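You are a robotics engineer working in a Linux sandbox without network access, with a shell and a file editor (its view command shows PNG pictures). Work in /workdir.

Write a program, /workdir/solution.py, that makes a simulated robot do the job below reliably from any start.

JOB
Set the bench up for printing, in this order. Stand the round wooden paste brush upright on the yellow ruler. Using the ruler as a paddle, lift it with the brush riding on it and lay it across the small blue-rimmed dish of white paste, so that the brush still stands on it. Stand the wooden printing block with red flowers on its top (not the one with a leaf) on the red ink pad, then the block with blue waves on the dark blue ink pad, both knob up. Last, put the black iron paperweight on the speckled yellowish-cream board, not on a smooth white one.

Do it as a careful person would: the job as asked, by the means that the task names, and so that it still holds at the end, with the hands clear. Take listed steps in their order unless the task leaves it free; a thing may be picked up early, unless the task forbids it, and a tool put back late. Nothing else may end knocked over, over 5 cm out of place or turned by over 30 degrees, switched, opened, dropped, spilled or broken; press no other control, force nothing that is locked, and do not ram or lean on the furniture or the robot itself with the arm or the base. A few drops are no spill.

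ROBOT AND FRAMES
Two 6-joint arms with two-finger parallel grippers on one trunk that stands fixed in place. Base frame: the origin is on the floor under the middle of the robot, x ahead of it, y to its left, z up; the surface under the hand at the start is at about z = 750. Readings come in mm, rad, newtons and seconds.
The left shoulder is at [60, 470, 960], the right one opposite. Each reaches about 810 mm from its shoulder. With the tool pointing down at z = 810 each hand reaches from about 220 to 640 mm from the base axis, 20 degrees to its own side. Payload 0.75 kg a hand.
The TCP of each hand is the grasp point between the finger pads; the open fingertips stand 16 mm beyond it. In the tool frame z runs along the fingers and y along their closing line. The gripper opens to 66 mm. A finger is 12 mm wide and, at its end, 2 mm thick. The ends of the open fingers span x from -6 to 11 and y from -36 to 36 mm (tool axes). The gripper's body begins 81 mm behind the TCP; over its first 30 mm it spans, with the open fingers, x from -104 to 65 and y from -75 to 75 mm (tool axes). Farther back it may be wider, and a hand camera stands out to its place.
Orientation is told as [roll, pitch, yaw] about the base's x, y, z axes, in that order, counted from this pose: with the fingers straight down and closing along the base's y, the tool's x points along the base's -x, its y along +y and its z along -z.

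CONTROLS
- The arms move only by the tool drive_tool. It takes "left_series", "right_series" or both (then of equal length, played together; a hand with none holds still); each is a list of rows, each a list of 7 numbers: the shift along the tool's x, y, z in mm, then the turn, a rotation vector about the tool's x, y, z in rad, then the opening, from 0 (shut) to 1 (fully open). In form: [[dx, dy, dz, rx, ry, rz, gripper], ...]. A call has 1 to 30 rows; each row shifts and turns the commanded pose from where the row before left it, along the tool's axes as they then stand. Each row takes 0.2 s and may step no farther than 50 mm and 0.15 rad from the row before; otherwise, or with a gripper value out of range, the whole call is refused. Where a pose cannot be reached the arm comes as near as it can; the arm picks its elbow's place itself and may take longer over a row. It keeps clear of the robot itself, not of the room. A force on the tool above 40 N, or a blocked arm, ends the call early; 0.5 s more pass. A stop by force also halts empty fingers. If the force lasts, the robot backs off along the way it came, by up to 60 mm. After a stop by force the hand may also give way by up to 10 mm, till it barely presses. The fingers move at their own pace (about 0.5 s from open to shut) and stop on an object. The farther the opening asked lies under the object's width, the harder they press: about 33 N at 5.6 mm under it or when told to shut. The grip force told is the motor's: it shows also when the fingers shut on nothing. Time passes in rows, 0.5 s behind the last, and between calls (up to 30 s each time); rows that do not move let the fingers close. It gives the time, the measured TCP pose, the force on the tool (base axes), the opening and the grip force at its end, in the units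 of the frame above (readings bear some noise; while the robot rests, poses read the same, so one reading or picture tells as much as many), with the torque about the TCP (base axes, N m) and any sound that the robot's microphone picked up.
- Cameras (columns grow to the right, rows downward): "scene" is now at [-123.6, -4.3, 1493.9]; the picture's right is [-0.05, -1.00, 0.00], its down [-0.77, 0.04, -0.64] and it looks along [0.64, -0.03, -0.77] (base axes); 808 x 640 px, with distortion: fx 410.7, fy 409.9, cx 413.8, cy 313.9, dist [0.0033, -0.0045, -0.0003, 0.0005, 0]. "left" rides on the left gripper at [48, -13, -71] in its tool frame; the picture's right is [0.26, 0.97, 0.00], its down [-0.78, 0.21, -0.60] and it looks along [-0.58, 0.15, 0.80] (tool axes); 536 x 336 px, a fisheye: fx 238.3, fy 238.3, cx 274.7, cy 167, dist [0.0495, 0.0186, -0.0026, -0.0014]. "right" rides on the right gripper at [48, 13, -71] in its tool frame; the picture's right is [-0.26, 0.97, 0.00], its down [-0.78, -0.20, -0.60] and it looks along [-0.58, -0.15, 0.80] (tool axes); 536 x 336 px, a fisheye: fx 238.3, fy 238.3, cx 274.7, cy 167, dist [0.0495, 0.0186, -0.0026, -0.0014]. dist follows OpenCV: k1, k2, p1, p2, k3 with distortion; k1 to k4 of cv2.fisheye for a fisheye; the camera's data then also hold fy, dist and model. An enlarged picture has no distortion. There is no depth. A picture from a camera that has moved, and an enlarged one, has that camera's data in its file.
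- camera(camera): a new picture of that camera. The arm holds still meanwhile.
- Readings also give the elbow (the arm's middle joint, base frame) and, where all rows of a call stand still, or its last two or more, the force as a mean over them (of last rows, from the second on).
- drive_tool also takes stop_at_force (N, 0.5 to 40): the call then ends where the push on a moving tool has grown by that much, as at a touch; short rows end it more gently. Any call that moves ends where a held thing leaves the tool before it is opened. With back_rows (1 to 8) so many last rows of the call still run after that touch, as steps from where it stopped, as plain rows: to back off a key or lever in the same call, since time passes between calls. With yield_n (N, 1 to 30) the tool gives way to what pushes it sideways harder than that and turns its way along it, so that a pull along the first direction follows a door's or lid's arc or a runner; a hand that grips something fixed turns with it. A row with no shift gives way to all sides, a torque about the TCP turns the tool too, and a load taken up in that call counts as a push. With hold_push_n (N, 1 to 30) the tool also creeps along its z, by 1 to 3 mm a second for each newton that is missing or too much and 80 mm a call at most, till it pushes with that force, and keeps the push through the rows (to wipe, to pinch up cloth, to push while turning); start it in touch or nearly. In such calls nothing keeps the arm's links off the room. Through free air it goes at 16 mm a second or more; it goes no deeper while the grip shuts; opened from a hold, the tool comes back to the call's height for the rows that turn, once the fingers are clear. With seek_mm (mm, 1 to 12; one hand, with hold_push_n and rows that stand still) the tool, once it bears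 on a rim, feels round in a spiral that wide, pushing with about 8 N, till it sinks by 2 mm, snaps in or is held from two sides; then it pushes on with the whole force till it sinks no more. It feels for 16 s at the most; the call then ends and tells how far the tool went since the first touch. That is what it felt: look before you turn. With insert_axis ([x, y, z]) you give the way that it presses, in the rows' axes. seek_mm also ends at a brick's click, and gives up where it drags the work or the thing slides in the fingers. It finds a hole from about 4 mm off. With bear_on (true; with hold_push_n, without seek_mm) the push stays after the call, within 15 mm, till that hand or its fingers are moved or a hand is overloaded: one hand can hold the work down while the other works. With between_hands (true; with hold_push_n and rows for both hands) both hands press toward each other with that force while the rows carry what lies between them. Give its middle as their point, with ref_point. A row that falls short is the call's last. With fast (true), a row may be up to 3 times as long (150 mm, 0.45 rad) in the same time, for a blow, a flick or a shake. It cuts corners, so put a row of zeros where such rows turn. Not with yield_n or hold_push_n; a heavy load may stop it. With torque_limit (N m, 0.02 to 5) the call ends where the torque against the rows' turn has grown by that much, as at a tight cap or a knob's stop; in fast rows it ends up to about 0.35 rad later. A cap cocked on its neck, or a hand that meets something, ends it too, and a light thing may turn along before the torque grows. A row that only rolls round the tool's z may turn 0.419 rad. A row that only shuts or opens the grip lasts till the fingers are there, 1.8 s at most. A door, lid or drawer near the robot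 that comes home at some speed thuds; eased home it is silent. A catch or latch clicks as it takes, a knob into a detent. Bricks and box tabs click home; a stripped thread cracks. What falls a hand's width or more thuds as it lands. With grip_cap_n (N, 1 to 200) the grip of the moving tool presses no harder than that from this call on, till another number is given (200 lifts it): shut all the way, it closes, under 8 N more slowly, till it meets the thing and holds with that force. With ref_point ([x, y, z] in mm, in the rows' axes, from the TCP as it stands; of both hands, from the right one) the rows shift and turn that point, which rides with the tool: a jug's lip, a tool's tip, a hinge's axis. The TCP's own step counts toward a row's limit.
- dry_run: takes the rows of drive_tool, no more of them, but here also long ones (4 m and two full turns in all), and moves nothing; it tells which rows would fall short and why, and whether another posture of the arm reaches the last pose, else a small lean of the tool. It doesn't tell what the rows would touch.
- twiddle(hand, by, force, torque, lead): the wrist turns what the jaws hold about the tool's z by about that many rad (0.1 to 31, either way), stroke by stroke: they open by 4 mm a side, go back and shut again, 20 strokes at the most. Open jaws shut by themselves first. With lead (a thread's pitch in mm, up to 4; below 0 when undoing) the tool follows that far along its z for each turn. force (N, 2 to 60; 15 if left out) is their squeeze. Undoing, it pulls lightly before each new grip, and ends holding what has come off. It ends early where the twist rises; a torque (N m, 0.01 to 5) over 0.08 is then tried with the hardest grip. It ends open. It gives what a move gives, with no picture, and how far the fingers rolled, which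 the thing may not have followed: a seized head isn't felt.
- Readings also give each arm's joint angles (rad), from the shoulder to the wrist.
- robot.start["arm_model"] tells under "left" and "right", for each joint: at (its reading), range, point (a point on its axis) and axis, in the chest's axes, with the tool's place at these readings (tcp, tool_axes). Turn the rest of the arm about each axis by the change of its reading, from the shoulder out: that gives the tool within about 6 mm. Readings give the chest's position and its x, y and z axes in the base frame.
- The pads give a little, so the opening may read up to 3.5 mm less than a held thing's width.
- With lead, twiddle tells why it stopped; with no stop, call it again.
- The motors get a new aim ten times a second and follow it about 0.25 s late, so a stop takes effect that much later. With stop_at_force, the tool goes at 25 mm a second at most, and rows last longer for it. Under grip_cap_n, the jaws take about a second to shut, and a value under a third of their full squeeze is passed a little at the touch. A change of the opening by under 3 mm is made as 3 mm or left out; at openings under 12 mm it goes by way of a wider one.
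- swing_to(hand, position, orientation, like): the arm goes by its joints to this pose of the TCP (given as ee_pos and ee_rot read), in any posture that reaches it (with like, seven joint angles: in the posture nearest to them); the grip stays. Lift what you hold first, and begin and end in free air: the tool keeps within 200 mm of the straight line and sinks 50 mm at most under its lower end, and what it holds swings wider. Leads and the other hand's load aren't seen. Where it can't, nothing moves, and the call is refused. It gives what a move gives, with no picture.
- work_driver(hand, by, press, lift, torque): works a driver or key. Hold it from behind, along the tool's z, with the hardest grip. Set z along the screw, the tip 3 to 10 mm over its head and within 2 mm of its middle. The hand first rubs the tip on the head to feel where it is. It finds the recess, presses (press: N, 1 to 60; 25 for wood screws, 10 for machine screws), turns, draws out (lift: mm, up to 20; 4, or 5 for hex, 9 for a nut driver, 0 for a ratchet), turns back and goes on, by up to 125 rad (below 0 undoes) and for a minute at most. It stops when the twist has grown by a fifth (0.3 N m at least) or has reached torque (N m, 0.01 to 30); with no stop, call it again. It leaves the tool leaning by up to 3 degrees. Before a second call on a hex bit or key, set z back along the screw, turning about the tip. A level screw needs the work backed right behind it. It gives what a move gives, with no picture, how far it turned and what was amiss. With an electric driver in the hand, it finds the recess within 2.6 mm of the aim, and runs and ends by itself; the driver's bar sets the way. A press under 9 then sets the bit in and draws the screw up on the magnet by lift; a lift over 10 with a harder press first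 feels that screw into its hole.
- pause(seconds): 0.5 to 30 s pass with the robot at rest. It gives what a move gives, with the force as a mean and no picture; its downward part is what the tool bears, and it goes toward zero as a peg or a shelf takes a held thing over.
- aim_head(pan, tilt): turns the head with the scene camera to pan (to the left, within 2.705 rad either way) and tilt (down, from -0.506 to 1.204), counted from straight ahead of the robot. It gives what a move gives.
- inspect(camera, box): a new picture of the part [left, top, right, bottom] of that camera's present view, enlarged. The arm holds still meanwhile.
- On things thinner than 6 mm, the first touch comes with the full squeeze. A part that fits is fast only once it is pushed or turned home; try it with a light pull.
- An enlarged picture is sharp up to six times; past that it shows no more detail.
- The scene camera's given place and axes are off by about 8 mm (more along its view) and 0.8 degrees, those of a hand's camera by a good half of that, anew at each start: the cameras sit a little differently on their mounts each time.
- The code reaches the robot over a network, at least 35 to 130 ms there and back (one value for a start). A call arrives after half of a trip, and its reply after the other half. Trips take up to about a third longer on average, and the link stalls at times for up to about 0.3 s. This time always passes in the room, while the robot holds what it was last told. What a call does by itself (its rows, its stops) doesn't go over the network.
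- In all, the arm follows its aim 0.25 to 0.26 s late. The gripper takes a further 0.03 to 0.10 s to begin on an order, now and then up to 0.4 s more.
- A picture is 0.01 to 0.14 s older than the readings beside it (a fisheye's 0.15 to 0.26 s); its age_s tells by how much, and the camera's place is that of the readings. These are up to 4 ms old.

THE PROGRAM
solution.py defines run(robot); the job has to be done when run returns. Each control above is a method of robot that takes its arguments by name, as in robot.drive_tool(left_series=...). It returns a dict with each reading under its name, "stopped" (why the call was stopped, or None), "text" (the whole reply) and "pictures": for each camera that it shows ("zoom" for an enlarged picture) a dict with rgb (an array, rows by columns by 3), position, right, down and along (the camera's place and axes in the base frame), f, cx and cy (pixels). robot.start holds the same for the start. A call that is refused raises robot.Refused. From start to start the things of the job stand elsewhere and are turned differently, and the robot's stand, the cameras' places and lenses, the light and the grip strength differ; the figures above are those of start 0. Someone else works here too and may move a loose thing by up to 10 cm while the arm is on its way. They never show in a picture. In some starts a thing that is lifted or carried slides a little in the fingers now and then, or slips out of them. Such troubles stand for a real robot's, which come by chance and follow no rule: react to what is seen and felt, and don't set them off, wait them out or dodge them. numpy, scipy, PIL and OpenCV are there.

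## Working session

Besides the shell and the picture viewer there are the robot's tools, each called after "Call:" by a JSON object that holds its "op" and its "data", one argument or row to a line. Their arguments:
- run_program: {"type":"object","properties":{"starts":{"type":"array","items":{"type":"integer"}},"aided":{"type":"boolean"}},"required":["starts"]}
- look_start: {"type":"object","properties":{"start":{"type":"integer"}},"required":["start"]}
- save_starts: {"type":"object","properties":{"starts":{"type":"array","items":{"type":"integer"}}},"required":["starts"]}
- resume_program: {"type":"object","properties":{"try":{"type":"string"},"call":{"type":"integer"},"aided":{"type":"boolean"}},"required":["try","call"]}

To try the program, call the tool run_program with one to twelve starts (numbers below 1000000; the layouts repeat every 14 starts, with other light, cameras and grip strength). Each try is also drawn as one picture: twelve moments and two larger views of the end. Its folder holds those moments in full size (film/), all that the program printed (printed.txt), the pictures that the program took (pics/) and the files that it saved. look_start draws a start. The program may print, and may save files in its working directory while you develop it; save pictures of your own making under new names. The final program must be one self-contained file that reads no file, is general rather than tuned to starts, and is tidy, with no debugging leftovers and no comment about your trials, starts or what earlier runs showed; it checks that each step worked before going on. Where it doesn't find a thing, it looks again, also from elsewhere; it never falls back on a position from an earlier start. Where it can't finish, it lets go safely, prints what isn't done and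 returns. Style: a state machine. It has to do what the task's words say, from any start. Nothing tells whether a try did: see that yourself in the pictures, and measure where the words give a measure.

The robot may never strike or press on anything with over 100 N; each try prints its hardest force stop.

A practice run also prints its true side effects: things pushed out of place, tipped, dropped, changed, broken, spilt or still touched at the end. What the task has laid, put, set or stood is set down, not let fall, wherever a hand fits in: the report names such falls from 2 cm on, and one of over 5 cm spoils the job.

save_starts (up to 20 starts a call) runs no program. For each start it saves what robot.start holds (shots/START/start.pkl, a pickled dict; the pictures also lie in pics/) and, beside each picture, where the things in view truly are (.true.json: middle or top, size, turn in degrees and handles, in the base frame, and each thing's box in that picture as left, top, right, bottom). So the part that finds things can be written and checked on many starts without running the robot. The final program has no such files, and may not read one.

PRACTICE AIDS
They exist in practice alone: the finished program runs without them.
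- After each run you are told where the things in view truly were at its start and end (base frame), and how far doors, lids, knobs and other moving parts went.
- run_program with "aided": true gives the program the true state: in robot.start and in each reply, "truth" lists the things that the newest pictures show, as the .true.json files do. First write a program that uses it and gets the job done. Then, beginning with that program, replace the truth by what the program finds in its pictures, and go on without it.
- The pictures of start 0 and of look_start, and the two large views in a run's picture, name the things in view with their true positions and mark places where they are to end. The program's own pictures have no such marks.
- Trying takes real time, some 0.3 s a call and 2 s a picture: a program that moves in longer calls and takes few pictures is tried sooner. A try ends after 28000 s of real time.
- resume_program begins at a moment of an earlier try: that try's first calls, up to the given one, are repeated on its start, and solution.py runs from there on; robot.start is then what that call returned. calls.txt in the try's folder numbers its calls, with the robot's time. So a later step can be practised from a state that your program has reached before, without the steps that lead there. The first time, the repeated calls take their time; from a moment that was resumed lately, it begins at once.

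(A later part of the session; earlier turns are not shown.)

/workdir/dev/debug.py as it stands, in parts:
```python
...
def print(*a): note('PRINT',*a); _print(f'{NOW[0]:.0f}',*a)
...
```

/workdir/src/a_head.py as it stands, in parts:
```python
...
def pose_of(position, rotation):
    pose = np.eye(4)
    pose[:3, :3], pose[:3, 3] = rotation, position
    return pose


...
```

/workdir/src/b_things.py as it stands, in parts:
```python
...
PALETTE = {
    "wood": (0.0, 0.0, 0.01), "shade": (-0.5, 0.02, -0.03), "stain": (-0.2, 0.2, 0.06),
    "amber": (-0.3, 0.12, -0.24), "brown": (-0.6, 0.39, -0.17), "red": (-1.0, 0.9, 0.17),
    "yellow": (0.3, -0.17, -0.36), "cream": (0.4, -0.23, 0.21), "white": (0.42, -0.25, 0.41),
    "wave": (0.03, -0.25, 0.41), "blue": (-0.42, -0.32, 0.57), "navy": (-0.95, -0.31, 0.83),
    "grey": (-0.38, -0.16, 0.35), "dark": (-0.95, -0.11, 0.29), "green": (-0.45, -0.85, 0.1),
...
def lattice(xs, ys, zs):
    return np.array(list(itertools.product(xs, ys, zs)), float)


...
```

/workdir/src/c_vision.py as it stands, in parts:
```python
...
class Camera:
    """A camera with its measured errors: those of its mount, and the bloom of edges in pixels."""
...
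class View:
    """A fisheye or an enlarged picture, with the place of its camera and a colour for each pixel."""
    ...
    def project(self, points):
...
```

```bash
cd /workdir; cat src/f_job.py dev/debug.py dev/build.sh dev/lg.sh dev/ed.py
```

```text
# ----------------------------------------------------------------------- job

@dataclass
class Step:
    thing: str
    support: str
    slack: tuple            # how far the two middles may be apart, along and across

    def __str__(self):
        return f"the {self.thing} on the {self.support}"


STEPS = [Step("brush", "ruler", (22, 9)), Step("ruler", "dish", (20, 20)),
         Step("flower block", "red pad", (13, 13)), Step("wave block", "blue pad", (13, 13)),
         Step("paperweight", "cream board", (25, 25))]
FAST, GENTLE, SLOW = 140.0, 70.0, 35.0
MOST_TRIES = 6
BETWEEN_ARMS = np.array([300.0, 0.0, TABLE])


class Job:
    """The state machine. Each state is a method that returns the next one."""

    def __init__(self, robot):
        self.robot = robot
        self.arms = [Arm(robot, side) for side in ("left", "right")]
        self.head = Camera("scene")
        self.eyes = {arm.side: Camera(arm.side, arm) for arm in self.arms}
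        self.things = {thing.name: thing for thing in known_things()}
        self.wide = self.tiles = self.plan = None
        self.calibrated = self.looked_around = False
        self.load = {}          # what the hand carries, with its pose in the tool frame
        self.taken_from = None
        self.tries = Counter()

    def run(self):
        state = self.prepare
        while state:
            note("state", state.__name__)
            try:
                state = state()
            except Interrupted as trouble:
                print(f"In state {state.__name__}: {trouble}")
                self.tries["troubles"] += 1
                state = self.recover if self.tries["troubles"] < 4 * MOST_TRIES else self.finish

    # looking

    def found(self):
        return [thing for thing in self.things.values() if thing.pose is not None]

    def head_view(self, low, high):
        """An enlarged picture of the bench between two corners, with the robot marked as unseen."""
        self.wide.update()
        pixels = self.wide.project(lattice(*zip(low, high), [TABLE, TABLE + 60]))
        size = self.wide.labels.shape[::-1]
        corners = np.clip([pixels.min(0), pixels.max(0)], 0, size).astype(int)
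        view = View(self.head, self.robot.inspect(camera="scene", box=corners.ravel().tolist())["pictures"]["zoom"])
        view.hide(lattice([0, PLATE_FRONT + 3], [-700, 700], [PLATE_TOP]))
        for part in itertools.chain(*(arm.parts() for arm in self.arms), *map(solid, self.load)):
            view.hide(part)
        return view

    def hand_view(self, arm):
        arm.reading = self.robot.pause(seconds=0.5)
        view = View(self.eyes[arm.side], self.robot.camera(camera=arm.side)["pictures"][arm.side])
        for part in itertools.chain(*map(solid, self.load)):
            view.hide(part)
        return view

    def heights_for(self, thing):
        """A function that tells at what height the thing would stand at given points."""
        order = list(self.things.values())
        supports = [other for other in order[:order.index(thing)] if other.seat and other.pose is not None]
        return lambda points: np.max([np.full(len(points), TABLE)] + [
            other.covers(points) * (other.position[2] + other.seat) for other in supports], axis=0)

    def locate(self, thing, views):
        """Put a thing where the views show it; where they do not, its pose is None."""
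        spots = SPOTS
        for _ in range(4):
            thing.pose, score = max((search(thing, view, spots, self.heights_for(thing)) for view in views),
                                    key=lambda pair: pair[1])
            if score < 0.55:
                break
            spots = spots[np.linalg.norm((spots - thing.position)[:, :2], axis=1) > 60]
            view = max(views, key=lambda view: Sighting(view, thing, 4).share(4))
            share = refine(thing, view)
            note("    locate", thing.name, round(score, 2), round(share, 2), error_of(thing))
            if share > 0.2 and (thing.name != "cream board" or speckled(thing, view)):
                return
        thing.pose = None

    def scan(self, more_views=()):
        """Find anew, with the head camera, all the things that are not in the hand."""
        self.tiles = [self.head_view((210, y - 240), (700, y + 240)) for y in (-380, 0, 380)]
        for thing in self.things.values():
            if thing not in self.load:
                self.locate(thing, self.tiles)
                if thing.pose is None and more_views:
                    self.locate(thing, more_views)

    def has_moved(self, thing):
        """Look at a thing past the hand, or else from it. Does another place fit better now?"""
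        view = self.head_view(thing.position[:2] - 170, thing.position[:2] + 170)
        if hidden_share(thing, view) > 0.6:
            view = min(view, self.hand_view(self.plan.arm), key=lambda view: hidden_share(thing, view))
        here = likeness(thing, view, np.array([[*thing.position, yaw_of(thing.pose)]]))[0]
        spots = SPOTS[np.linalg.norm(SPOTS - thing.position, axis=1) < 140]
        pose, best = search(thing, view, spots, self.heights_for(thing))
        note("    moved?", thing.name, view.camera.name, round(hidden_share(thing, view), 2), round(here, 2), round(best, 2), pose is not None and (pose[:3, 3] - thing.position).round())
        if here < 0.35 or pose is None:
            return here < 0.35
        turned = wrapped(yaw_of(pose) - yaw_of(thing.pose), thing.period) if thing.period else 0
        return best > here + 0.06 and (np.linalg.norm(pose[:3, 3] - thing.position) > 7 or abs(turned) > 0.2)

    def photograph(self, arm, points):
        """Hand pictures of places on the bench, each from two sides."""
        views = []
        stances = sorted((arm.stance_of(tool_pose(point, 0)) for point in points), key=lambda stance: stance[0])
        for index, (stance, twist) in enumerate(itertools.product(stances, (-0.9, 0.9))):
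            lean, yaw = 0.45 * ((index + index // 2) % 2), stance[0] + twist
            position = arm.pose_for(stance)[:3, 3] - heading(yaw) * (30 + 200 * lean)
            stance = arm.stance_of(tool_pose([max(position[0], 260), position[1], TRAVEL + 5], yaw, lean))
            while arm.stretch(arm.pose_for(stance)) > REACH - 30:
                stance[1] -= 10
            if arm.can_follow([stance]):
                arm.move(stance, FAST)
                views.append(self.hand_view(arm))
        arm.move(arm.rest, FAST)
        return views

    def holds(self, step):
        thing, support = self.things[step.thing], self.things[step.support]
        if thing.pose is None or support.pose is None or not stands_on(thing, support):
            return False
        frame, other = (support, thing) if support.period else (thing, support)
        return (np.abs(seen_from(frame.pose, other.position)[:2]) < step.slack).all()

    def check_grip(self):
        """Make sure that the load is still in the hand, and note where it is now."""
        arm, thing = self.plan.arm, self.plan.thing
        note("    gap", arm.gap())
        if not -7 < arm.gap() - thing.grip.width < 5:
            self.load = {}
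            raise Interrupted(f"the hand does not hold the {thing.name}")
        for thing, in_tool in self.load.items():
            thing.pose = arm.pose_for(arm.stance) @ in_tool

    def planner(self, thing, support):
        return Planner(self.arms, self.found(), clutter_in(self.tiles, self.found()), thing, support)

    # states

    def prepare(self):
        for arm in self.arms:
            arm.swing_to_rest()
        self.robot.aim_head(pan=0.0, tilt=0.95)
        self.wide = View(self.head, self.robot.camera(camera="scene")["pictures"]["scene"])
        return self.survey

    def survey(self):
        self.scan()
        self.looked_around = False
        return self.choose if self.calibrated else self.calibrate

    def calibrate(self):
        """Measure the errors of the arms and the cameras against the things that stay put."""
        self.tries["calibration"] += 1
        marks = [thing.position for thing in self.found() if thing.period or thing.seat]
        if self.tries["calibration"] > 3:
            return self.finish
        views = []
        for arm in self.arms:
            views += self.photograph(arm, sorted(marks, key=lambda mark: np.linalg.norm(mark - arm.shoulder))[:4])
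        before = {thing: thing.position for thing in self.found()}
        self.scan()
        steady = [thing for thing in self.found()
                  if thing in before and np.linalg.norm(thing.position - before[thing]) < 2]
        self.calibrated = len(steady) > 3 and fit_errors(self.tiles, views, steady)
        return self.survey

    def look_around(self):
        """Seek what the head camera does not show with the hand cameras."""
        self.looked_around = True
        views = []
        for arm in self.arms:
            side = np.sign(arm.shoulder[1])
            views += self.photograph(arm, lattice([330, 540], [60 * side, 340 * side], [TABLE]))
        for thing in self.things.values():
            if thing.pose is None:
                self.locate(thing, views)
        return self.choose

    def choose(self):
        """Plan the first step that does not hold."""
        step = next((step for step in STEPS if not self.holds(step)), None)
        if step is None:
            return self.finish
        thing, support = self.things[step.thing], self.things[step.support]
        if thing.pose is None or support.pose is None:
            return self.finish if self.looked_around else self.look_around
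        self.tries[step.thing] += 1
        if self.tries[step.thing] > MOST_TRIES:
            return self.finish
        note("STEP", step)
        if support.position[2] > TABLE + 10 and not stands_on(thing, support):
            # The brush has to ride, so the ruler goes back to the bench.
            self.plan = self.planner(support, None).best(goals_on_bench(BETWEEN_ARMS))
        else:
            direct = self.planner(thing, support)
            self.plan = direct.best(goals_on(thing, support)) or self.planner(thing, None).best(direct.stopovers())
        return self.approach if self.plan else self.finish

    def approach(self):
        plan, arm = self.plan, self.plan.arm
        stance = plan.stance_at(plan.thing.pose)
        arm.gap_asked = plan.thing.grip.opening
        arm.move(at_travel(stance), FAST)
        top = max(part[:, 2].max() for part in solid(plan.thing))
        arm.rise(min(top + 35, TRAVEL) - arm.stance[2], GENTLE)
        arm.settle()
        probe(self, arm)
        if self.has_moved(plan.thing) or (plan.support and self.has_moved(plan.support)):
            raise Interrupted("a thing is not where it was")
        return self.take

    def take(self):
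        plan, arm = self.plan, self.plan.arm
        stance = plan.stance_at(plan.thing.pose)
        if plan.thing.name == "ruler":
            arm.move(stance + arm.RISE * 8, SLOW)
            note("    settle", arm.settle())
            arm.lower_to_touch(stance[2])
            arm.relax()
        else:
            arm.move(stance, SLOW)
            off = arm.settle()
            note("    settle", off)
            if off > 5:
                raise Interrupted(f"the hand does not get down to the {plan.thing.name}")
        arm.set_gap(0)
        self.taken_from, into_tool = plan.thing.position, np.linalg.inv(plan.thing.pose @ plan.grip)
        self.load = {thing: into_tool @ thing.pose for thing in self.found()
                     if thing is plan.thing or stands_on(thing, plan.thing)}
        self.check_grip()
        return self.carry

    def carry(self):
        plan, arm = self.plan, self.plan.arm
        for index, stance in enumerate(plan.route):
            arm.move(stance, GENTLE if index else SLOW)
            if not index:
                note("    settle", arm.settle(3))
            self.check_grip()
        return self.set_down

    def set_down(self):
        plan, arm = self.plan, self.plan.arm
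        stance = plan.stance_at(plan.goal)
        arm.move(stance + arm.RISE * 10, SLOW)
        note("    settle", arm.settle())
        self.check_grip()
        probe(self, arm)
        if plan.support and self.has_moved(plan.support):
            return self.redirect
        if plan.thing.name == "ruler" and plan.support:
            arm.move(stance, SLOW / 2)      # pressing beside the dish would tip the ruler
        else:
            arm.lower_to_touch(stance[2])
            arm.relax()
        return self.release

    def redirect(self):
        """Plan anew with the load in the hand: to its support, or else to the bench."""
        plan = self.plan
        self.tries["redirections"] += 1
        if self.tries["redirections"] > MOST_TRIES:
            return self.let_go
        self.check_grip()
        self.scan([self.hand_view(plan.arm)])
        new = None
        if plan.support and plan.support.pose is not None:
            new = self.planner(plan.thing, plan.support).best(goals_on(plan.thing, plan.support), plan)
        new = new or self.planner(plan.thing, None).best(goals_on_bench(self.taken_from), plan)
        self.plan = new or plan
        return self.carry if new else self.let_go

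    def let_go(self):
        """Set the load down right where it is."""
        arm, self.load = self.plan.arm, {}
        arm.lower_to_touch(TABLE + self.plan.grip[2, 3])
        arm.relax()
        return self.release

    def release(self):
        arm = self.plan.arm
        probe(self, arm)
        arm.set_gap(self.plan.thing.grip.opening)
        self.load = {}
        return self.withdraw

    def withdraw(self):
        for arm in self.arms:
            if arm.stance[2] < TRAVEL - 1:
                arm.rise(min(30, TRAVEL - arm.stance[2]), SLOW)
                arm.move(at_travel(arm.stance), GENTLE)
            if not np.allclose(arm.stance, arm.rest):
                arm.gap_asked = arm.OPENING
                arm.move(arm.rest, FAST)
                arm.swing_to_rest()
        return self.survey

    def recover(self):
        """Go on with the load if there is one; else clear the bench and start over from what is seen."""
        if self.load:
            return self.redirect
        if self.plan:
            self.plan.arm.set_gap(self.plan.thing.grip.opening)
        return self.withdraw if self.wide else self.prepare

    def finish(self):
        missing = [str(step) for step in STEPS if not self.holds(step)]
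        print("Not done: " + "; ".join(missing) + "." if missing else "The bench is set up.")
        return None


def run(robot):
    Job(robot).run()


# ---- development only
import pickle,time
np.set_printoptions(precision=2,suppress=True,linewidth=200)
TN={'dish':'dish of rice paste','red pad':'red pigment pad','blue pad':'indigo pigment pad','cream board':'rough cream art board','ruler':'ruler','flower block':'plum printing block','wave block':'wave printing block','paperweight':'iron paperweight','brush':'round paste brush'}
OVERLAY=True;LOG=[];TRUTH={};NOW=[0.0]
def note(*a): LOG.append(f'{NOW[0]:6.1f} '+' '.join(str(np.round(x,2) if isinstance(x,float) else x) for x in a))
def error_of(thing):
    t=TRUTH.get(TN[thing.name])
    return (thing.position-[*t['centre'][:2],t['foot_top_z'][0]]).round(1) if t else thing.position.round(1)
def probe(job,arm):
    view=job.hand_view(arm)
    things=[t for t in job.found() if t not in job.load and np.linalg.norm(t.position-view.pose[:3,3])<400]
    P=view.pose.copy()
    for reach in(6,3):
        S=[Sighting(view,t,reach) for t in things]; adjust(S,[(view.slack,[2]*3+[.005]*3)],reach/5)
    if OVERLAY: overlay(job,arm,'')
    T=arm.pose(); t=TRUTH.get(TN[job.plan.thing.name])
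    note('    probe',change_between(T,view.pose@np.linalg.inv(P)@T)[:3],sum(len(s.points) for s in S),'miss',change_between(arm.pose_for(arm.stance),T)[:3],'F',arm.read('contact_force'),t and (t['centre'],t['tilt']))
def overlay(job,arm,name):
    p=arm.pose()[:3,3]; v=job.head_view(p[:2]-[60,130],p[:2]+[260,130]); im=(255*(v.rgb/255)**.55).astype(np.uint8)
    for part in arm.parts()[:5]:
        for q in v.project(part): cv2.circle(im,tuple(np.round(q).astype(int).tolist()),1,(0,255,0),-1)
    cv2.imwrite(f'ov_{NOW[0]:04.0f}.png',im[...,::-1])
class Spy:
    def __init__(s,r): s._r=r; s.start=r.start; s.Refused=r.Refused
    def __getattr__(s,n):
        f=getattr(s._r,n)
        def g(**k):
            r=f(**k); NOW[0]=r.get('t',NOW[0])
            for t in r.get('truth') or []: TRUTH[t['name']]=t
            if r.get('stopped'): note('  STOP',r['text'][:300])
            if n=='dry_run' and 'every row' not in r['text']: note('  DRY',r['text'][:200])
            return r
        return g
_print=print
def print(*a): note('PRINT',*a); _print(f'{NOW[0]:.0f}',*a)
def run(robot):
    try: Job(Spy(robot)).run()
    finally: open('log.txt','w').write('\n'.join(LOG)+'\n')
#!/bin/bash
cd /workdir; cat src/*.py dev/debug.py > solution.py; python -m py_compile solution.py && wc -l solution.py
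#!/bin/bash
# short log of runs: lg.sh NNN [pattern]
for d in /workdir/runs/$1*; do echo "== $d"; grep -E "${2:-STEP|plan|PRINT|STOP|DRY|fit}" $d/log.txt | cut -c1-${3:-200}; done
def sub(p,*pairs):
    p='/workdir/src/'+p; s=open(p).read()
    for a,b in pairs:
        assert s.count(a)==1,(p,a,s.count(a)); s=s.replace(a,b)
    open(p,'w').write(s)
def between(p,a,b,new):
    p='/workdir/src/'+p; s=open(p).read(); i=s.index(a); j=s.index(b,i) if b else len(s); open(p,'w').write(s[:i]+new+s[j:])
```

```bash
cd /workdir; for s in 15 16; do echo == $s; grep -E "STEP|plan|moved|PRINT|probe" runs/010_start$s/log.txt | cut -c1-220; done; ls runs/010_start15 runs/010_start15/pics | head -80
```

```text
== 15
 118.4 STEP the brush on the ruler
 118.4   plan left 1.3 [ -0.77 500.02 820.    -0.     0.15] [ -1.06 518.93 823.     0.1    0.15] lift 15 2 stretch 474 493 d 0.0
 159.7     probe [ 0.13 -0.26 -0.2 ] 79 miss [-0.17 -0.12  0.87] F [-10.9   8.7   0.5] ([422.0, 121.0, 797.0], 0)
 159.7     moved? brush scene 0.0 1.0 1.0 [-1. -1.  0.]
 159.7     moved? ruler scene 0.0 1.0 1.0 [ 1. -2.  0.]
 170.9     probe [-0.37 -0.13  0.42] 43 miss [ 0.87  0.5  -0.11] F [-1.8  3.2  3.5] ([320.0, 18.0, 813.0], 0)
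 170.9     moved? ruler scene 0.1 0.95 0.96 [-3. -1.  0.]
 182.3     probe [-0.34 -0.35 -0.15] 31 miss [-0.03  0.19  0.3 ] F [-0.4 -0.2 -2.9] ([320.0, 17.0, 800.0], 0)
 194.3 STEP the ruler on the dish
 194.3   plan left 10.1 [ -0.96 434.66 766.    -0.53   0.  ] [ -1.02 559.08 788.     1.28   0.  ] lift 50 3 stretch 435 560 d 95.0
 209.2     probe [-0.09  0.02  1.25] 50 miss [-0.47  0.05 -1.34] F [ 1.2 -2.3  6.2] ([320.0, 18.0, 751.0], 0)
 209.2     moved? ruler scene 0.27 0.77 0.8 [-3. -4.  0.]
 209.2     moved? dish scene 0.41 0.77 0.78 [-1. -2.  0.]
 240.1     probe [ 0.3  -0.72 -0.53] 28 miss [-1.09 -0.79  0.55] F [ 2.  -1.3 -9.3] ([447.0, 17.0, 783.0], 1)
 241.7     moved? dish left 0.47 0.57 0.62 [2. 4. 0.]
 244.2     probe [ 0.21 -0.69 -0.01] 28 miss [-1.93  0.42 -0.32] F [-6.3 10.4  5.5] ([446.0, 18.0, 774.0], 0)
 257.0 STEP the flower block on the red pad
 257.0   plan right 2.2 [  0.7  357.65 812.    -0.4    0.  ] [  0.35 476.37 830.     0.16   0.  ] lift 30 2 stretch 361 482 d 0.0
 268.0     probe [ 0.24 -0.53 -0.49] 69 miss [ 0.36 -0.13 -0.76] F [ 1.7 -0.6  6.1] ([337.0, -239.0, 786.0], 0)
 268.0     moved? flower block scene 0.19 0.86 0.89 [-1.  1.  0.]
 269.9     moved? red pad right 0.39 0.81 0.81 [-0.  1.  0.]
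 284.0     probe [-0.66 -0.48 -0.05] 37 miss [ 0.46 -0.75  1.64] F [-2.9  0.3 -9.7] ([511.0, -307.0, 816.0], 0)
 284.0     moved? red pad scene 0.49 0.76 0.76 [-1.  1.  0.]
 294.2     probe [-1.02 -0.33  0.2 ] 29 miss [-0.12 -0.07  0.6 ] F [-10.4  -3.9  -4. ] ([512.0, -307.0, 805.0], 0)
 303.4 STEP the wave block on the blue pad
 303.4   plan right 3.1 [  0.82 484.24 812.    -0.4    0.6 ] [  0.65 596.36 830.    -0.07   0.6 ] lift 30 2 stretch 383 485 d 0.0
 316.0     probe [-0.12  0.09 -0.07] 94 miss [-0.3   0.45 -0.38] F [1.4 3.  5.2] ([394.0, -116.0, 786.0], 0)
 316.0     moved? wave block scene 0.55 0.69 0.7 [-4.  1.  0.]
 316.0     moved? blue pad scene 0.51 0.74 0.76 [1. 0. 0.]
 327.3     probe [ 0.4   1.11 -0.27] 43 miss [-0.06  0.11 -1.4 ] F [-1.7 -1.6  4.1] ([540.0, -108.0, 815.0], 1)
 327.3     moved? blue pad scene 0.59 0.7 0.71 [2. 0. 0.]
 337.7     probe [ 0.71  1.12 -0.26] 43 miss [-0.1   0.06  0.07] F [ 8.9  6.2 -0.1] ([540.0, -110.0, 805.0], 0)
 349.1 STEP the paperweight on the cream board
 349.1   plan left 2.2 [ -1.12 384.7  788.     0.8    0.  ] [ -0.45 389.9  790.     0.09   0.  ] lift 14 4 stretch 386 391 d 0.0
 361.8     probe [-1.01 -0.13 -0.16] 101 miss [-0.7  -0.23 -0.41] F [ 1.1 -1.3  5.8] ([234.0, 124.0, 770.0], 0)
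 363.3     moved? paperweight left 0.0 0.44 0.63 [110.  77.   0.]
 363.3 PRINT In state approach: a thing is not where it was
 373.7 STEP the paperweight on the cream board
 373.7   plan left 2.2 [ -1.12 384.69 788.     0.8    0.  ] [ -0.45 389.91 790.     0.09   0.  ] lift 14 4 stretch 386 391 d 0.0
 386.2     probe [-1.19 -0.23 -0.03] 99 miss [-0.    0.56 -0.41] F [ 0.7 -1.2  5.7] ([234.0, 124.0, 770.0], 0)
 387.7     moved? paperweight left 0.0 0.44 0.71 [108.  75.   0.]
 387.7 PRINT In state approach: a thing is not where it was
 398.1 STEP the paperweight on the cream board
 398.1   plan left 2.2 [ -1.12 384.69 788.     0.8    0.  ] [ -0.45 389.91 790.     0.09   0.  ] lift 14 4 stretch 386 391 d 0.0
 410.9     probe [-1.   -0.15 -0.1 ] 101 miss [-0.4  -0.74 -0.53] F [-0.5 -1.8  4.9] ([234.0, 124.0, 770.0], 0)
 412.5     moved? paperweight left 0.0 0.39 0.62 [110.  76.   0.]
 412.5 PRINT In state approach: a thing is not where it was
 422.9 STEP the paperweight on the cream board
 422.9   plan left 2.2 [ -1.12 384.69 788.     0.8    0.  ] [ -0.45 389.9  790.     0.1    0.  ] lift 14 4 stretch 386 391 d 0.0
 435.6     probe [-1.22 -0.13 -0.27] 101 miss [-1.17  0.86 -0.41] F [ 1.  -2.3  5.3] ([234.0, 124.0, 770.0], 0)
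 437.3     moved? paperweight left 0.0 0.42 0.69 [110.  79.   0.]
 437.3 PRINT In state approach: a thing is not where it was
 447.7 STEP the paperweight on the cream board
 447.7   plan left 2.2 [ -1.12 384.69 788.     0.8    0.  ] [ -0.45 389.91 790.     0.1    0.  ] lift 14 4 stretch 386 391 d 0.0
 460.5     probe [-1.14 -0.19  0.11] 99 miss [-0.2   0.16 -0.83] F [ 1.1 -2.2  4.9] ([234.0, 124.0, 770.0], 0)
 462.1     moved? paperweight left 0.0 0.37 0.59 [100.  73.   0.]
 462.1 PRINT In state approach: a thing is not where it was
 472.5 STEP the paperweight on the cream board
 472.5   plan left 2.2 [ -1.12 384.69 788.     0.8    0.  ] [ -0.45 389.91 790.     0.09   0.  ] lift 14 4 stretch 386 391 d 0.0
 485.2     probe [-1.08 -0.1  -0.06] 101 miss [-0.32  0.25 -0.62] F [ 2.6 -1.3  6.1] ([234.0, 124.0, 770.0], 0)
 486.7     moved? paperweight left 0.0 0.44 0.64 [108.  74.   0.]
 486.7 PRINT In state approach: a thing is not where it was
 497.1 PRINT Not done: the paperweight on the cream board.
== 16
 119.9 STEP the brush on the ruler
 119.9   plan left 1.6 [ -0.88 539.87 820.    -0.     0.3 ] [ -1.17 551.12 823.     0.1    0.3 ] lift 15 2 stretch 484 496 d 0.0
 160.8     probe [ 0.4  -0.09 -0.7 ] 75 miss [-0.61  1.11 -2.63] F [ 2.5 -3.3  5.2] ([403.0, 55.0, 797.0], 0)
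 160.8     moved? brush scene 0.0 1.0 1.0 [-1. -1.  0.]
 160.8     moved? ruler scene 0.15 0.93 0.94 [4. 1. 0.]
 175.5     probe [-0.1  -0.23 -0.44] 64 miss [ 0.29 -0.08  0.35] F [ 2.9 -6.7 -6.8] ([273.0, -37.0, 812.0], 1)
 175.5     moved? ruler scene 0.46 0.77 0.79 [1. 1. 0.]
 186.3     probe [ 0.17 -0.22 -0.46] 64 miss [-0.27 -0.72  0.03] F [ 1.6 -5.6 -1.3] ([272.0, -40.0, 800.0], 1)
 200.1 STEP the ruler on the dish
 200.1   plan left 5.9 [ -1.03 493.88 766.    -1.     0.  ] [ -1.09 464.94 766.    -0.48   0.  ] lift 12 4 stretch 494 465 d 95.0
 221.1     probe [-0.5  -0.46  0.58] 57 miss [ 0.6  -0.37  0.68] F [  9.3 -16.1  -6.7] ([273.0, -37.0, 751.0], 0)
 221.1     moved? ruler scene 0.4 0.72 0.74 [-26. -55.   0.]
 242.0     probe [-0.1  -0.23 -0.08] 10 miss [ 0.25 -0.77 -0.79] F [-0.5  1.6 -9.2] ([274.0, -38.0, 760.0], 0)
 250.5     probe [-0.16 -0.56  0.12] 9 miss [ 0.    0.18 -0.08] F [ 4.3 -9.9 -3.6] ([274.0, -40.0, 752.0], 0)
 263.1 STEP the ruler on the dish
 263.1   plan right 7.7 [  0.97 378.19 766.     0.61   0.  ] [  0.84 547.27 788.    -0.49   0.  ] lift 34 3 stretch 378 548 d -110.0
 278.0     probe [-0.57 -0.3   1.06] 56 miss [ 0.3  -0.2  -0.43] F [0.5 0.4 5.7] ([275.0, -40.0, 751.0], 0)
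 278.0     moved? ruler scene 0.23 0.78 0.82 [-1.  3.  0.]
 278.0     moved? dish scene 0.0 1.0 1.0 [-1. -1.  0.]
 304.0     probe [ 0.05 -0.85 -1.  ] 21 miss [ 0.04  0.06 -0.58] F [11.9 13.8 -8.2] ([534.0, -21.0, 781.0], 1)
 305.6     moved? dish right 0.41 0.55 0.69 [4. 2. 0.]
 308.3     probe [-0.51 -1.09 -0.8 ] 19 miss [-0.74 -1.07  1.71] F [-5.  -4.4  5.7] ([533.0, -22.0, 774.0], 0)
 320.8 STEP the flower block on the red pad
 320.8   plan right 2.3 [  0.57 294.05 812.    -0.4    0.  ] [  0.33 436.35 830.     0.24   0.  ] lift 30 2 stretch 299 442 d 0.0
 331.0     probe [ 0.   -0.06  0.28] 61 miss [ 0.79 -0.84  0.37] F [ 1.1 -0.4  6.4] ([307.0, -309.0, 786.0], 0)
 331.0     moved? flower block scene 0.12 0.87 0.9 [ 1. -1.  0.]
 332.9     moved? red pad right 0.0 1.0 1.0 [1. 1. 0.]
 344.0     probe [-1.23 -0.55  0.37] 5 miss [1.01 0.25 0.05] F [2.4 2.  4.8] ([474.0, -328.0, 815.0], 1)
 344.0     moved? red pad scene 0.51 0.74 0.74 [-2. -2.  0.]
 354.7     probe [-1.47 -0.61  0.44] 14 miss [0.1 0.1 0. ] F [ 2.2  0.4 -0.9] ([473.0, -328.0, 805.0], 0)
 363.9 STEP the wave block on the blue pad
 363.9   plan right 2.9 [  0.74 470.52 812.    -0.4    0.3 ] [  0.59 552.89 830.     0.3    0.3 ] lift 30 2 stretch 419 501 d 0.0
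 376.5     probe [-0.27 -0.63 -0.08] 111 miss [-1.31  0.11 -1.36] F [1.  0.8 5. ] ([408.0, -152.0, 786.0], 0)
 376.5     moved? wave block scene 0.24 0.85 0.94 [-4.  1.  0.]
 378.4     moved? blue pad right 0.55 0.28 0.0 False
 378.4 PRINT In state approach: a thing is not where it was
 388.2 STEP the wave block on the blue pad
 388.2   plan right 2.9 [  0.74 470.51 812.    -0.4    0.3 ] [  0.59 552.95 830.     0.31   0.3 ] lift 30 2 stretch 419 501 d 0.0
 400.8     probe [-0.21 -0.41 -0.01] 111 miss [-0.52 -1.11 -1.  ] F [1.  0.8 5.2] ([408.0, -152.0, 786.0], 0)
 400.8     moved? wave block scene 0.24 0.85 0.93 [-4.  1.  0.]
 402.7     moved? blue pad right 0.59 0.3 0.0 False
 402.7 PRINT In state approach: a thing is not where it was
 412.5 STEP the wave block on the blue pad
 412.5   plan right 2.9 [  0.74 470.52 812.    -0.4    0.3 ] [  0.59 552.89 830.     0.31   0.3 ] lift 30 2 stretch 419 501 d 0.0
 424.9     probe [-0.27 -0.45 -0.06] 113 miss [-0.72 -0.71 -1.69] F [1.7 1.4 5.5] ([408.0, -152.0, 786.0], 0)
 424.9     moved? wave block scene 0.24 0.85 0.94 [-4.  1.  0.]
 426.9     moved? blue pad right 0.43 0.21 0.0 False
 426.9 PRINT In state approach: a thing is not where it was
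 436.6 STEP the wave block on the blue pad
 436.6   plan right 2.9 [  0.74 470.52 812.    -0.4    0.3 ] [  0.59 552.91 830.     0.31   0.3 ] lift 30 2 stretch 419 501 d 0.0
 449.2     probe [-0.26 -0.56  0.02] 112 miss [-0.74 -0.59 -1.08] F [1.7 0.6 5.6] ([408.0, -152.0, 786.0], 0)
 449.2     moved? wave block scene 0.22 0.86 0.93 [-4.  1.  0.]
 451.1     moved? blue pad right 0.49 0.24 0.0 False
 451.1 PRINT In state approach: a thing is not where it was
 460.9 STEP the wave block on the blue pad
 460.9   plan right 2.9 [  0.74 470.52 812.    -0.4    0.3 ] [  0.59 552.91 830.     0.31   0.3 ] lift 30 2 stretch 419 501 d 0.0
 473.8     probe [-0.35 -0.46  0.15] 113 miss [-0.21 -0.91 -0.47] F [1.1 0.8 5.5] ([408.0, -152.0, 786.0], 0)
 473.8     moved? wave block scene 0.22 0.86 0.94 [-4.  1.  0.]
 475.7     moved? blue pad right 0.51 0.26 0.0 False
 475.7 PRINT In state approach: a thing is not where it was
 485.4 STEP the wave block on the blue pad
 485.4   plan right 2.9 [  0.74 470.52 812.    -0.4    0.3 ] [  0.59 552.91 830.     0.3    0.3 ] lift 30 2 stretch 419 501 d -0.0
 499.2     probe [-0.1  -0.67 -0.03] 112 miss [-0.33  0.72 -0.26] F [-9.5 -9.2  1.1] ([408.0, -152.0, 786.0], 0)
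 499.2     moved? wave block scene 0.22 0.86 0.93 [-4.  1.  0.]
 501.1     moved? blue pad right 0.33 0.16 0.0 False
 501.1 PRINT In state approach: a thing is not where it was
 510.9 PRINT Not done: the wave block on the blue pad; the paperweight on the cream board.
runs/010_start15:
calls.txt
film
film.png
log.txt
ov_0160.png
ov_0171.png
ov_0182.png
ov_0209.png
ov_0240.png
ov_0244.png
ov_0268.png
ov_0284.png
ov_0294.png
ov_0316.png
ov_0327.png
ov_0338.png
ov_0362.png
ov_0386.png
ov_0411.png
ov_0436.png
ov_0460.png
ov_0485.png
pics
printed.txt
solution.py

runs/010_start15/pics:
000_left.json
000_left.png
000_right.json
000_right.png
000_scene.json
000_scene.png
005_scene.json
005_scene.png
006_zoom.json
006_zoom.png
007_zoom.json
007_zoom.png
008_zoom.json
008_zoom.png
013_left.json
013_left.png
018_left.json
018_left.png
023_left.json
023_left.png
028_left.json
028_left.png
033_left.json
033_left.png
038_left.json
038_left.png
043_left.json
043_left.png
048_left.json
048_left.png
054_right.json
054_right.png
059_right.json
059_right.png
064_right.json
064_right.png
069_right.json
069_right.png
074_right.json
074_right.png
079_right.json
079_right.png
084_right.json
084_right.png
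089_right.json
089_right.png
092_zoom.json
092_zoom.png
093_zoom.json
093_zoom.png
094_zoom.json
094_zoom.png
```

```bash
cd /workdir; ls runs/010_start15/pics | grep png | tail -12; ls runs/010_start16/pics | grep png | tail -12; cat dev/mont2.py
```

```text
356_zoom.png
358_left.png
364_zoom.png
365_zoom.png
366_zoom.png
372_left.png
373_zoom.png
374_zoom.png
376_left.png
382_zoom.png
383_zoom.png
384_zoom.png
368_right.png
374_zoom.png
375_zoom.png
376_zoom.png
383_right.png
384_zoom.png
385_zoom.png
386_zoom.png
388_right.png
394_zoom.png
395_zoom.png
396_zoom.png
import cv2,numpy as np,sys,glob
def mont(files,cols,w,out='/workdir/v/a.png',crop=None):
    ims=[]
    for f in files:
        im=cv2.imread(f)
        if crop: im=im[crop[1]:crop[3],crop[0]:crop[2]]
        im=cv2.resize(im,(w,int(w*im.shape[0]/im.shape[1])),interpolation=cv2.INTER_AREA); cv2.putText(im,f.split('/')[-1][:-4],(3,14),0,.5,(0,255,0),1); ims.append(im)
    h=max(i.shape[0] for i in ims); ims=[np.pad(i,((0,h-i.shape[0]),(0,0),(0,0))) for i in ims]
    while len(ims)%cols: ims.append(ims[0]*0)
    cv2.imwrite(out,np.vstack([np.hstack(ims[i:i+cols]) for i in range(0,len(ims),cols)]))
if __name__=='__main__': mont(sys.argv[3:],int(sys.argv[1]),int(sys.argv[2]))
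```

```bash
cd /workdir; python dev/mont2.py 2 640 runs/010_start15/pics/374_zoom.png runs/010_start15/pics/376_left.png runs/010_start16/pics/386_zoom.png runs/010_start16/pics/388_right.png runs/010_start15/ov_0486.png runs/010_start15/ov_0209.png 2>/dev/null || python dev/mont2.py 2 640 runs/010_start15/pics/374_zoom.png runs/010_start15/pics/376_left.png runs/010_start16/pics/386_zoom.png runs/010_start16/pics/388_right.png runs/010_start15/ov_0485.png runs/010_start15/ov_0209.png
```

```text
(no output)
```

View /workdir/v/a.png

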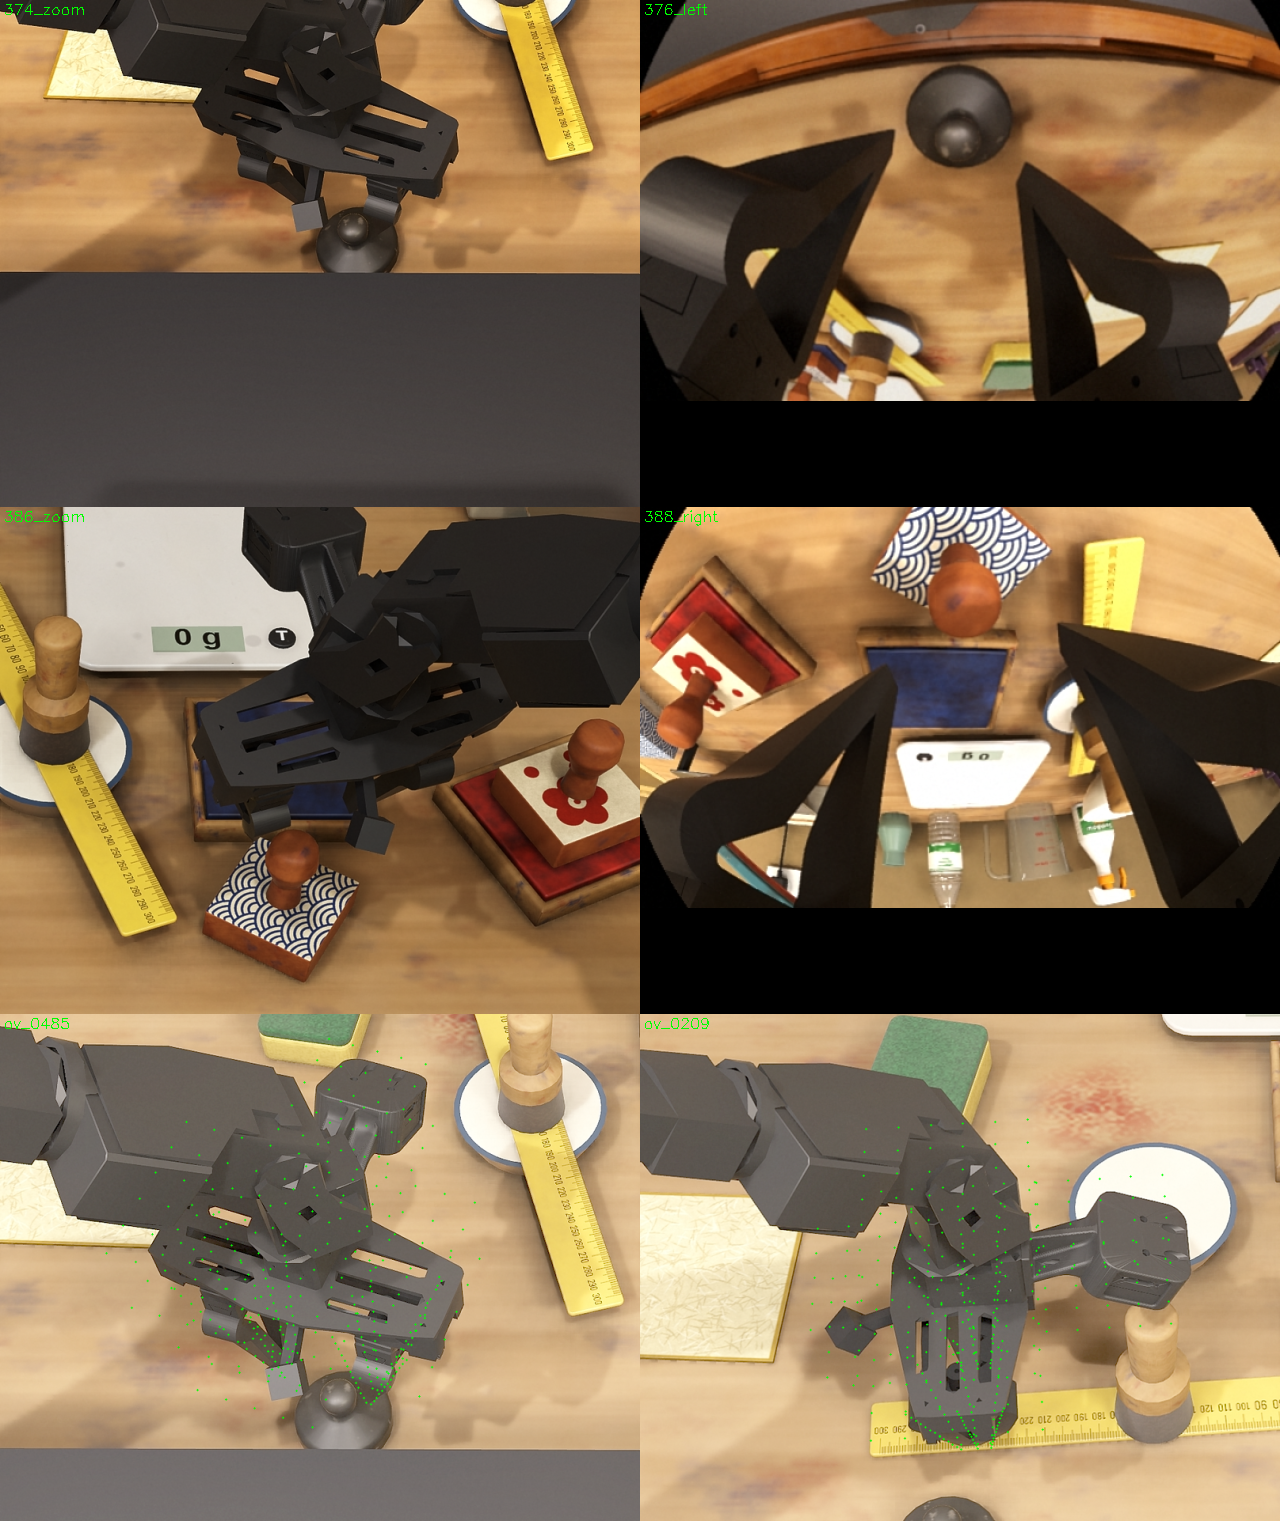

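```bash
cd /workdir; cat dev/lib.py; cat runs/010_start16/pics/388_right.json; cat > dev/lab.py <<'E'
import sys,json,cv2,numpy as np
sys.path.insert(0,'/workdir/dev')
from lib import *
SHOW={"wood":(200,160,100),"shade":(120,90,60),"stain":(200,120,100),"amber":(220,150,30),"brown":(130,50,20),"red":(255,0,0),"yellow":(255,255,0),"cream":(255,240,190),"white":(255,255,255),"wave":(150,200,255),"blue":(60,120,255),"navy":(0,0,160),"grey":(130,130,130),"dark":(30,30,30),"green":(0,160,0),"unseen":(255,0,255)}
COL=np.array([SHOW[k] for k in PALETTE],np.uint8)
def load(f):
    j=json.load(open(f[:-4]+'.json')); j['rgb']=cv2.imread(f)[...,::-1].copy(); return j
if __name__=='__main__':
    out=[]
    for f in sys.argv[1:]:
        v=View(Camera('x'),load(f)); im=np.hstack([v.rgb.astype(np.uint8),COL[v.labels]])
        out.append(cv2.resize(im,(1200,int(1200*im.shape[0]/im.shape[1])),interpolation=cv2.INTER_AREA))
    cv2.imwrite('/workdir/v/a.png',np.vstack(out)[...,::-1])
E
python dev/lab.py runs/010_start15/pics/376_left.png runs/010_start16/pics/388_right.png
```

```text
import glob,pickle,time,sys
exec(compile(''.join(open(f).read() for f in sorted(glob.glob('/workdir/src/*.py'))+['/workdir/dev/debug.py']),'src','exec')); print=_print
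np.set_printoptions(precision=2,suppress=True,linewidth=200)
def unpack(p):
    q=dict(p); q['rgb']=cv2.imdecode(np.frombuffer(p['jpg'],np.uint8),1)[...,::-1].copy(); return q
TN={'dish':'dish of rice paste','red pad':'red pigment pad','blue pad':'indigo pigment pad','cream board':'rough cream art board','ruler':'ruler','flower block':'plum printing block','wave block':'wave printing block','paperweight':'iron paperweight','brush':'round paste brush'}
def true_pose(truth,name):
    t=[t for t in truth if t['name']==TN[name]]
    if not t: return None
    t=t[0]; return level_pose([*t['centre'][:2],t['foot_top_z'][0]],np.radians(t['yaw']))
LC=np.array([(200,160,100),(120,95,60),(210,130,110),(255,150,0),(130,50,10),(255,0,0),(255,255,0),(240,255,170),(255,255,255),(0,255,255),(0,120,255),(0,0,160),(128,128,128),(30,30,30),(0,160,0),(255,0,255)],np.uint8)
S7=(15,16,18,19,20,22,23,24,25,26,27)
{"position": [341.3, -160.7, 909.7], "right": [-0.089, 0.9947, 0.0524], "down": [0.5952, 0.0109, 0.8035], "along": [0.7986, 0.1028, -0.5929], "f": 238.3, "cx": 274.7, "cy": 167.0, "fy": 238.3, "dist": [0.0495, 0.0186, -0.0026, -0.0014], "model": "fisheye", "age_s": 0.166}
```

View /workdir/v/a.png

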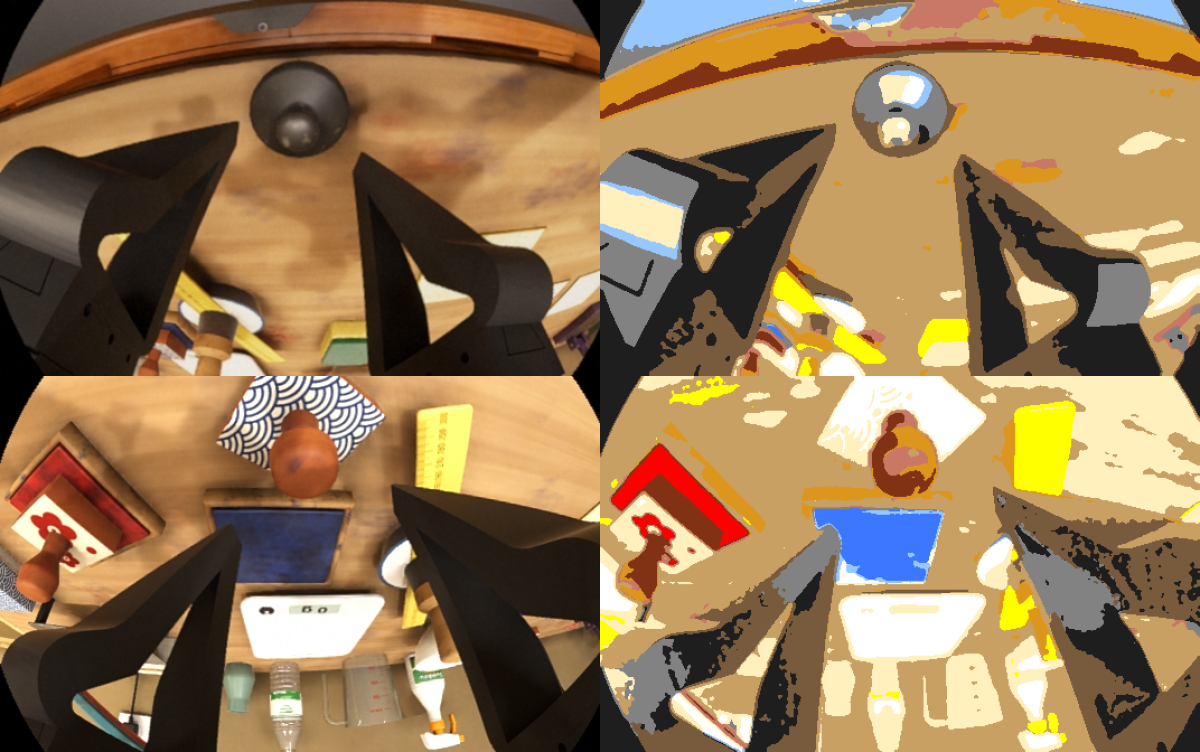

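```bash
cd /workdir; cat > dev/t8.py <<'E'
import sys,json,cv2,numpy as np
sys.path.insert(0,'/workdir/dev')
from lib import *
from lab import load
def lens(side):
    s=1 if side=='left' else -1
    R=np.transpose([[.26*s,.97,0],[-.78,.21*s,-.6],[-.58,.15*s,.8]]); return pose_of([48,-13*s,-71],Rotation.from_matrix(R).as_matrix())
def finger(gap):
    return np.vstack([lattice([-7-15*d,0,9+15*d],[gap/2,gap/2+3+min(42,75*d)],[16-97*d]) for d in np.linspace(0,1,13)])
out=[]
for f,gap in (('runs/010_start15/pics/376_left.png',48),('runs/010_start16/pics/388_right.png',56),('runs/010_start15/pics/013_left.png',66),('runs/010_start16/pics/059_right.png',66)):
    try: v=View(Camera('x'),load(f))
    except Exception as e: print(e); continue
    v.pose=lens(f.split('_')[-1][:-4]); im=cv2.resize((255*(v.rgb/255)**.6).astype(np.uint8),None,fx=1.3,fy=1.3)
    for s in (1,-1):
        P=v.project(finger(gap)*[1,s,1])*1.3
        cv2.polylines(im,[cv2.convexHull(P.round().astype(np.int32))],True,(0,255,0),1)
        for q in P: cv2.circle(im,tuple(q.round().astype(int).tolist()),1,(255,0,0),-1)
    out.append(im)
while len(out)<4: out.append(out[0]*0)
cv2.imwrite('v/a.png',np.vstack([np.hstack(out[:2]),np.hstack(out[2:])])[...,::-1])
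E
python dev/t8.py
```

```text
(no output)
```

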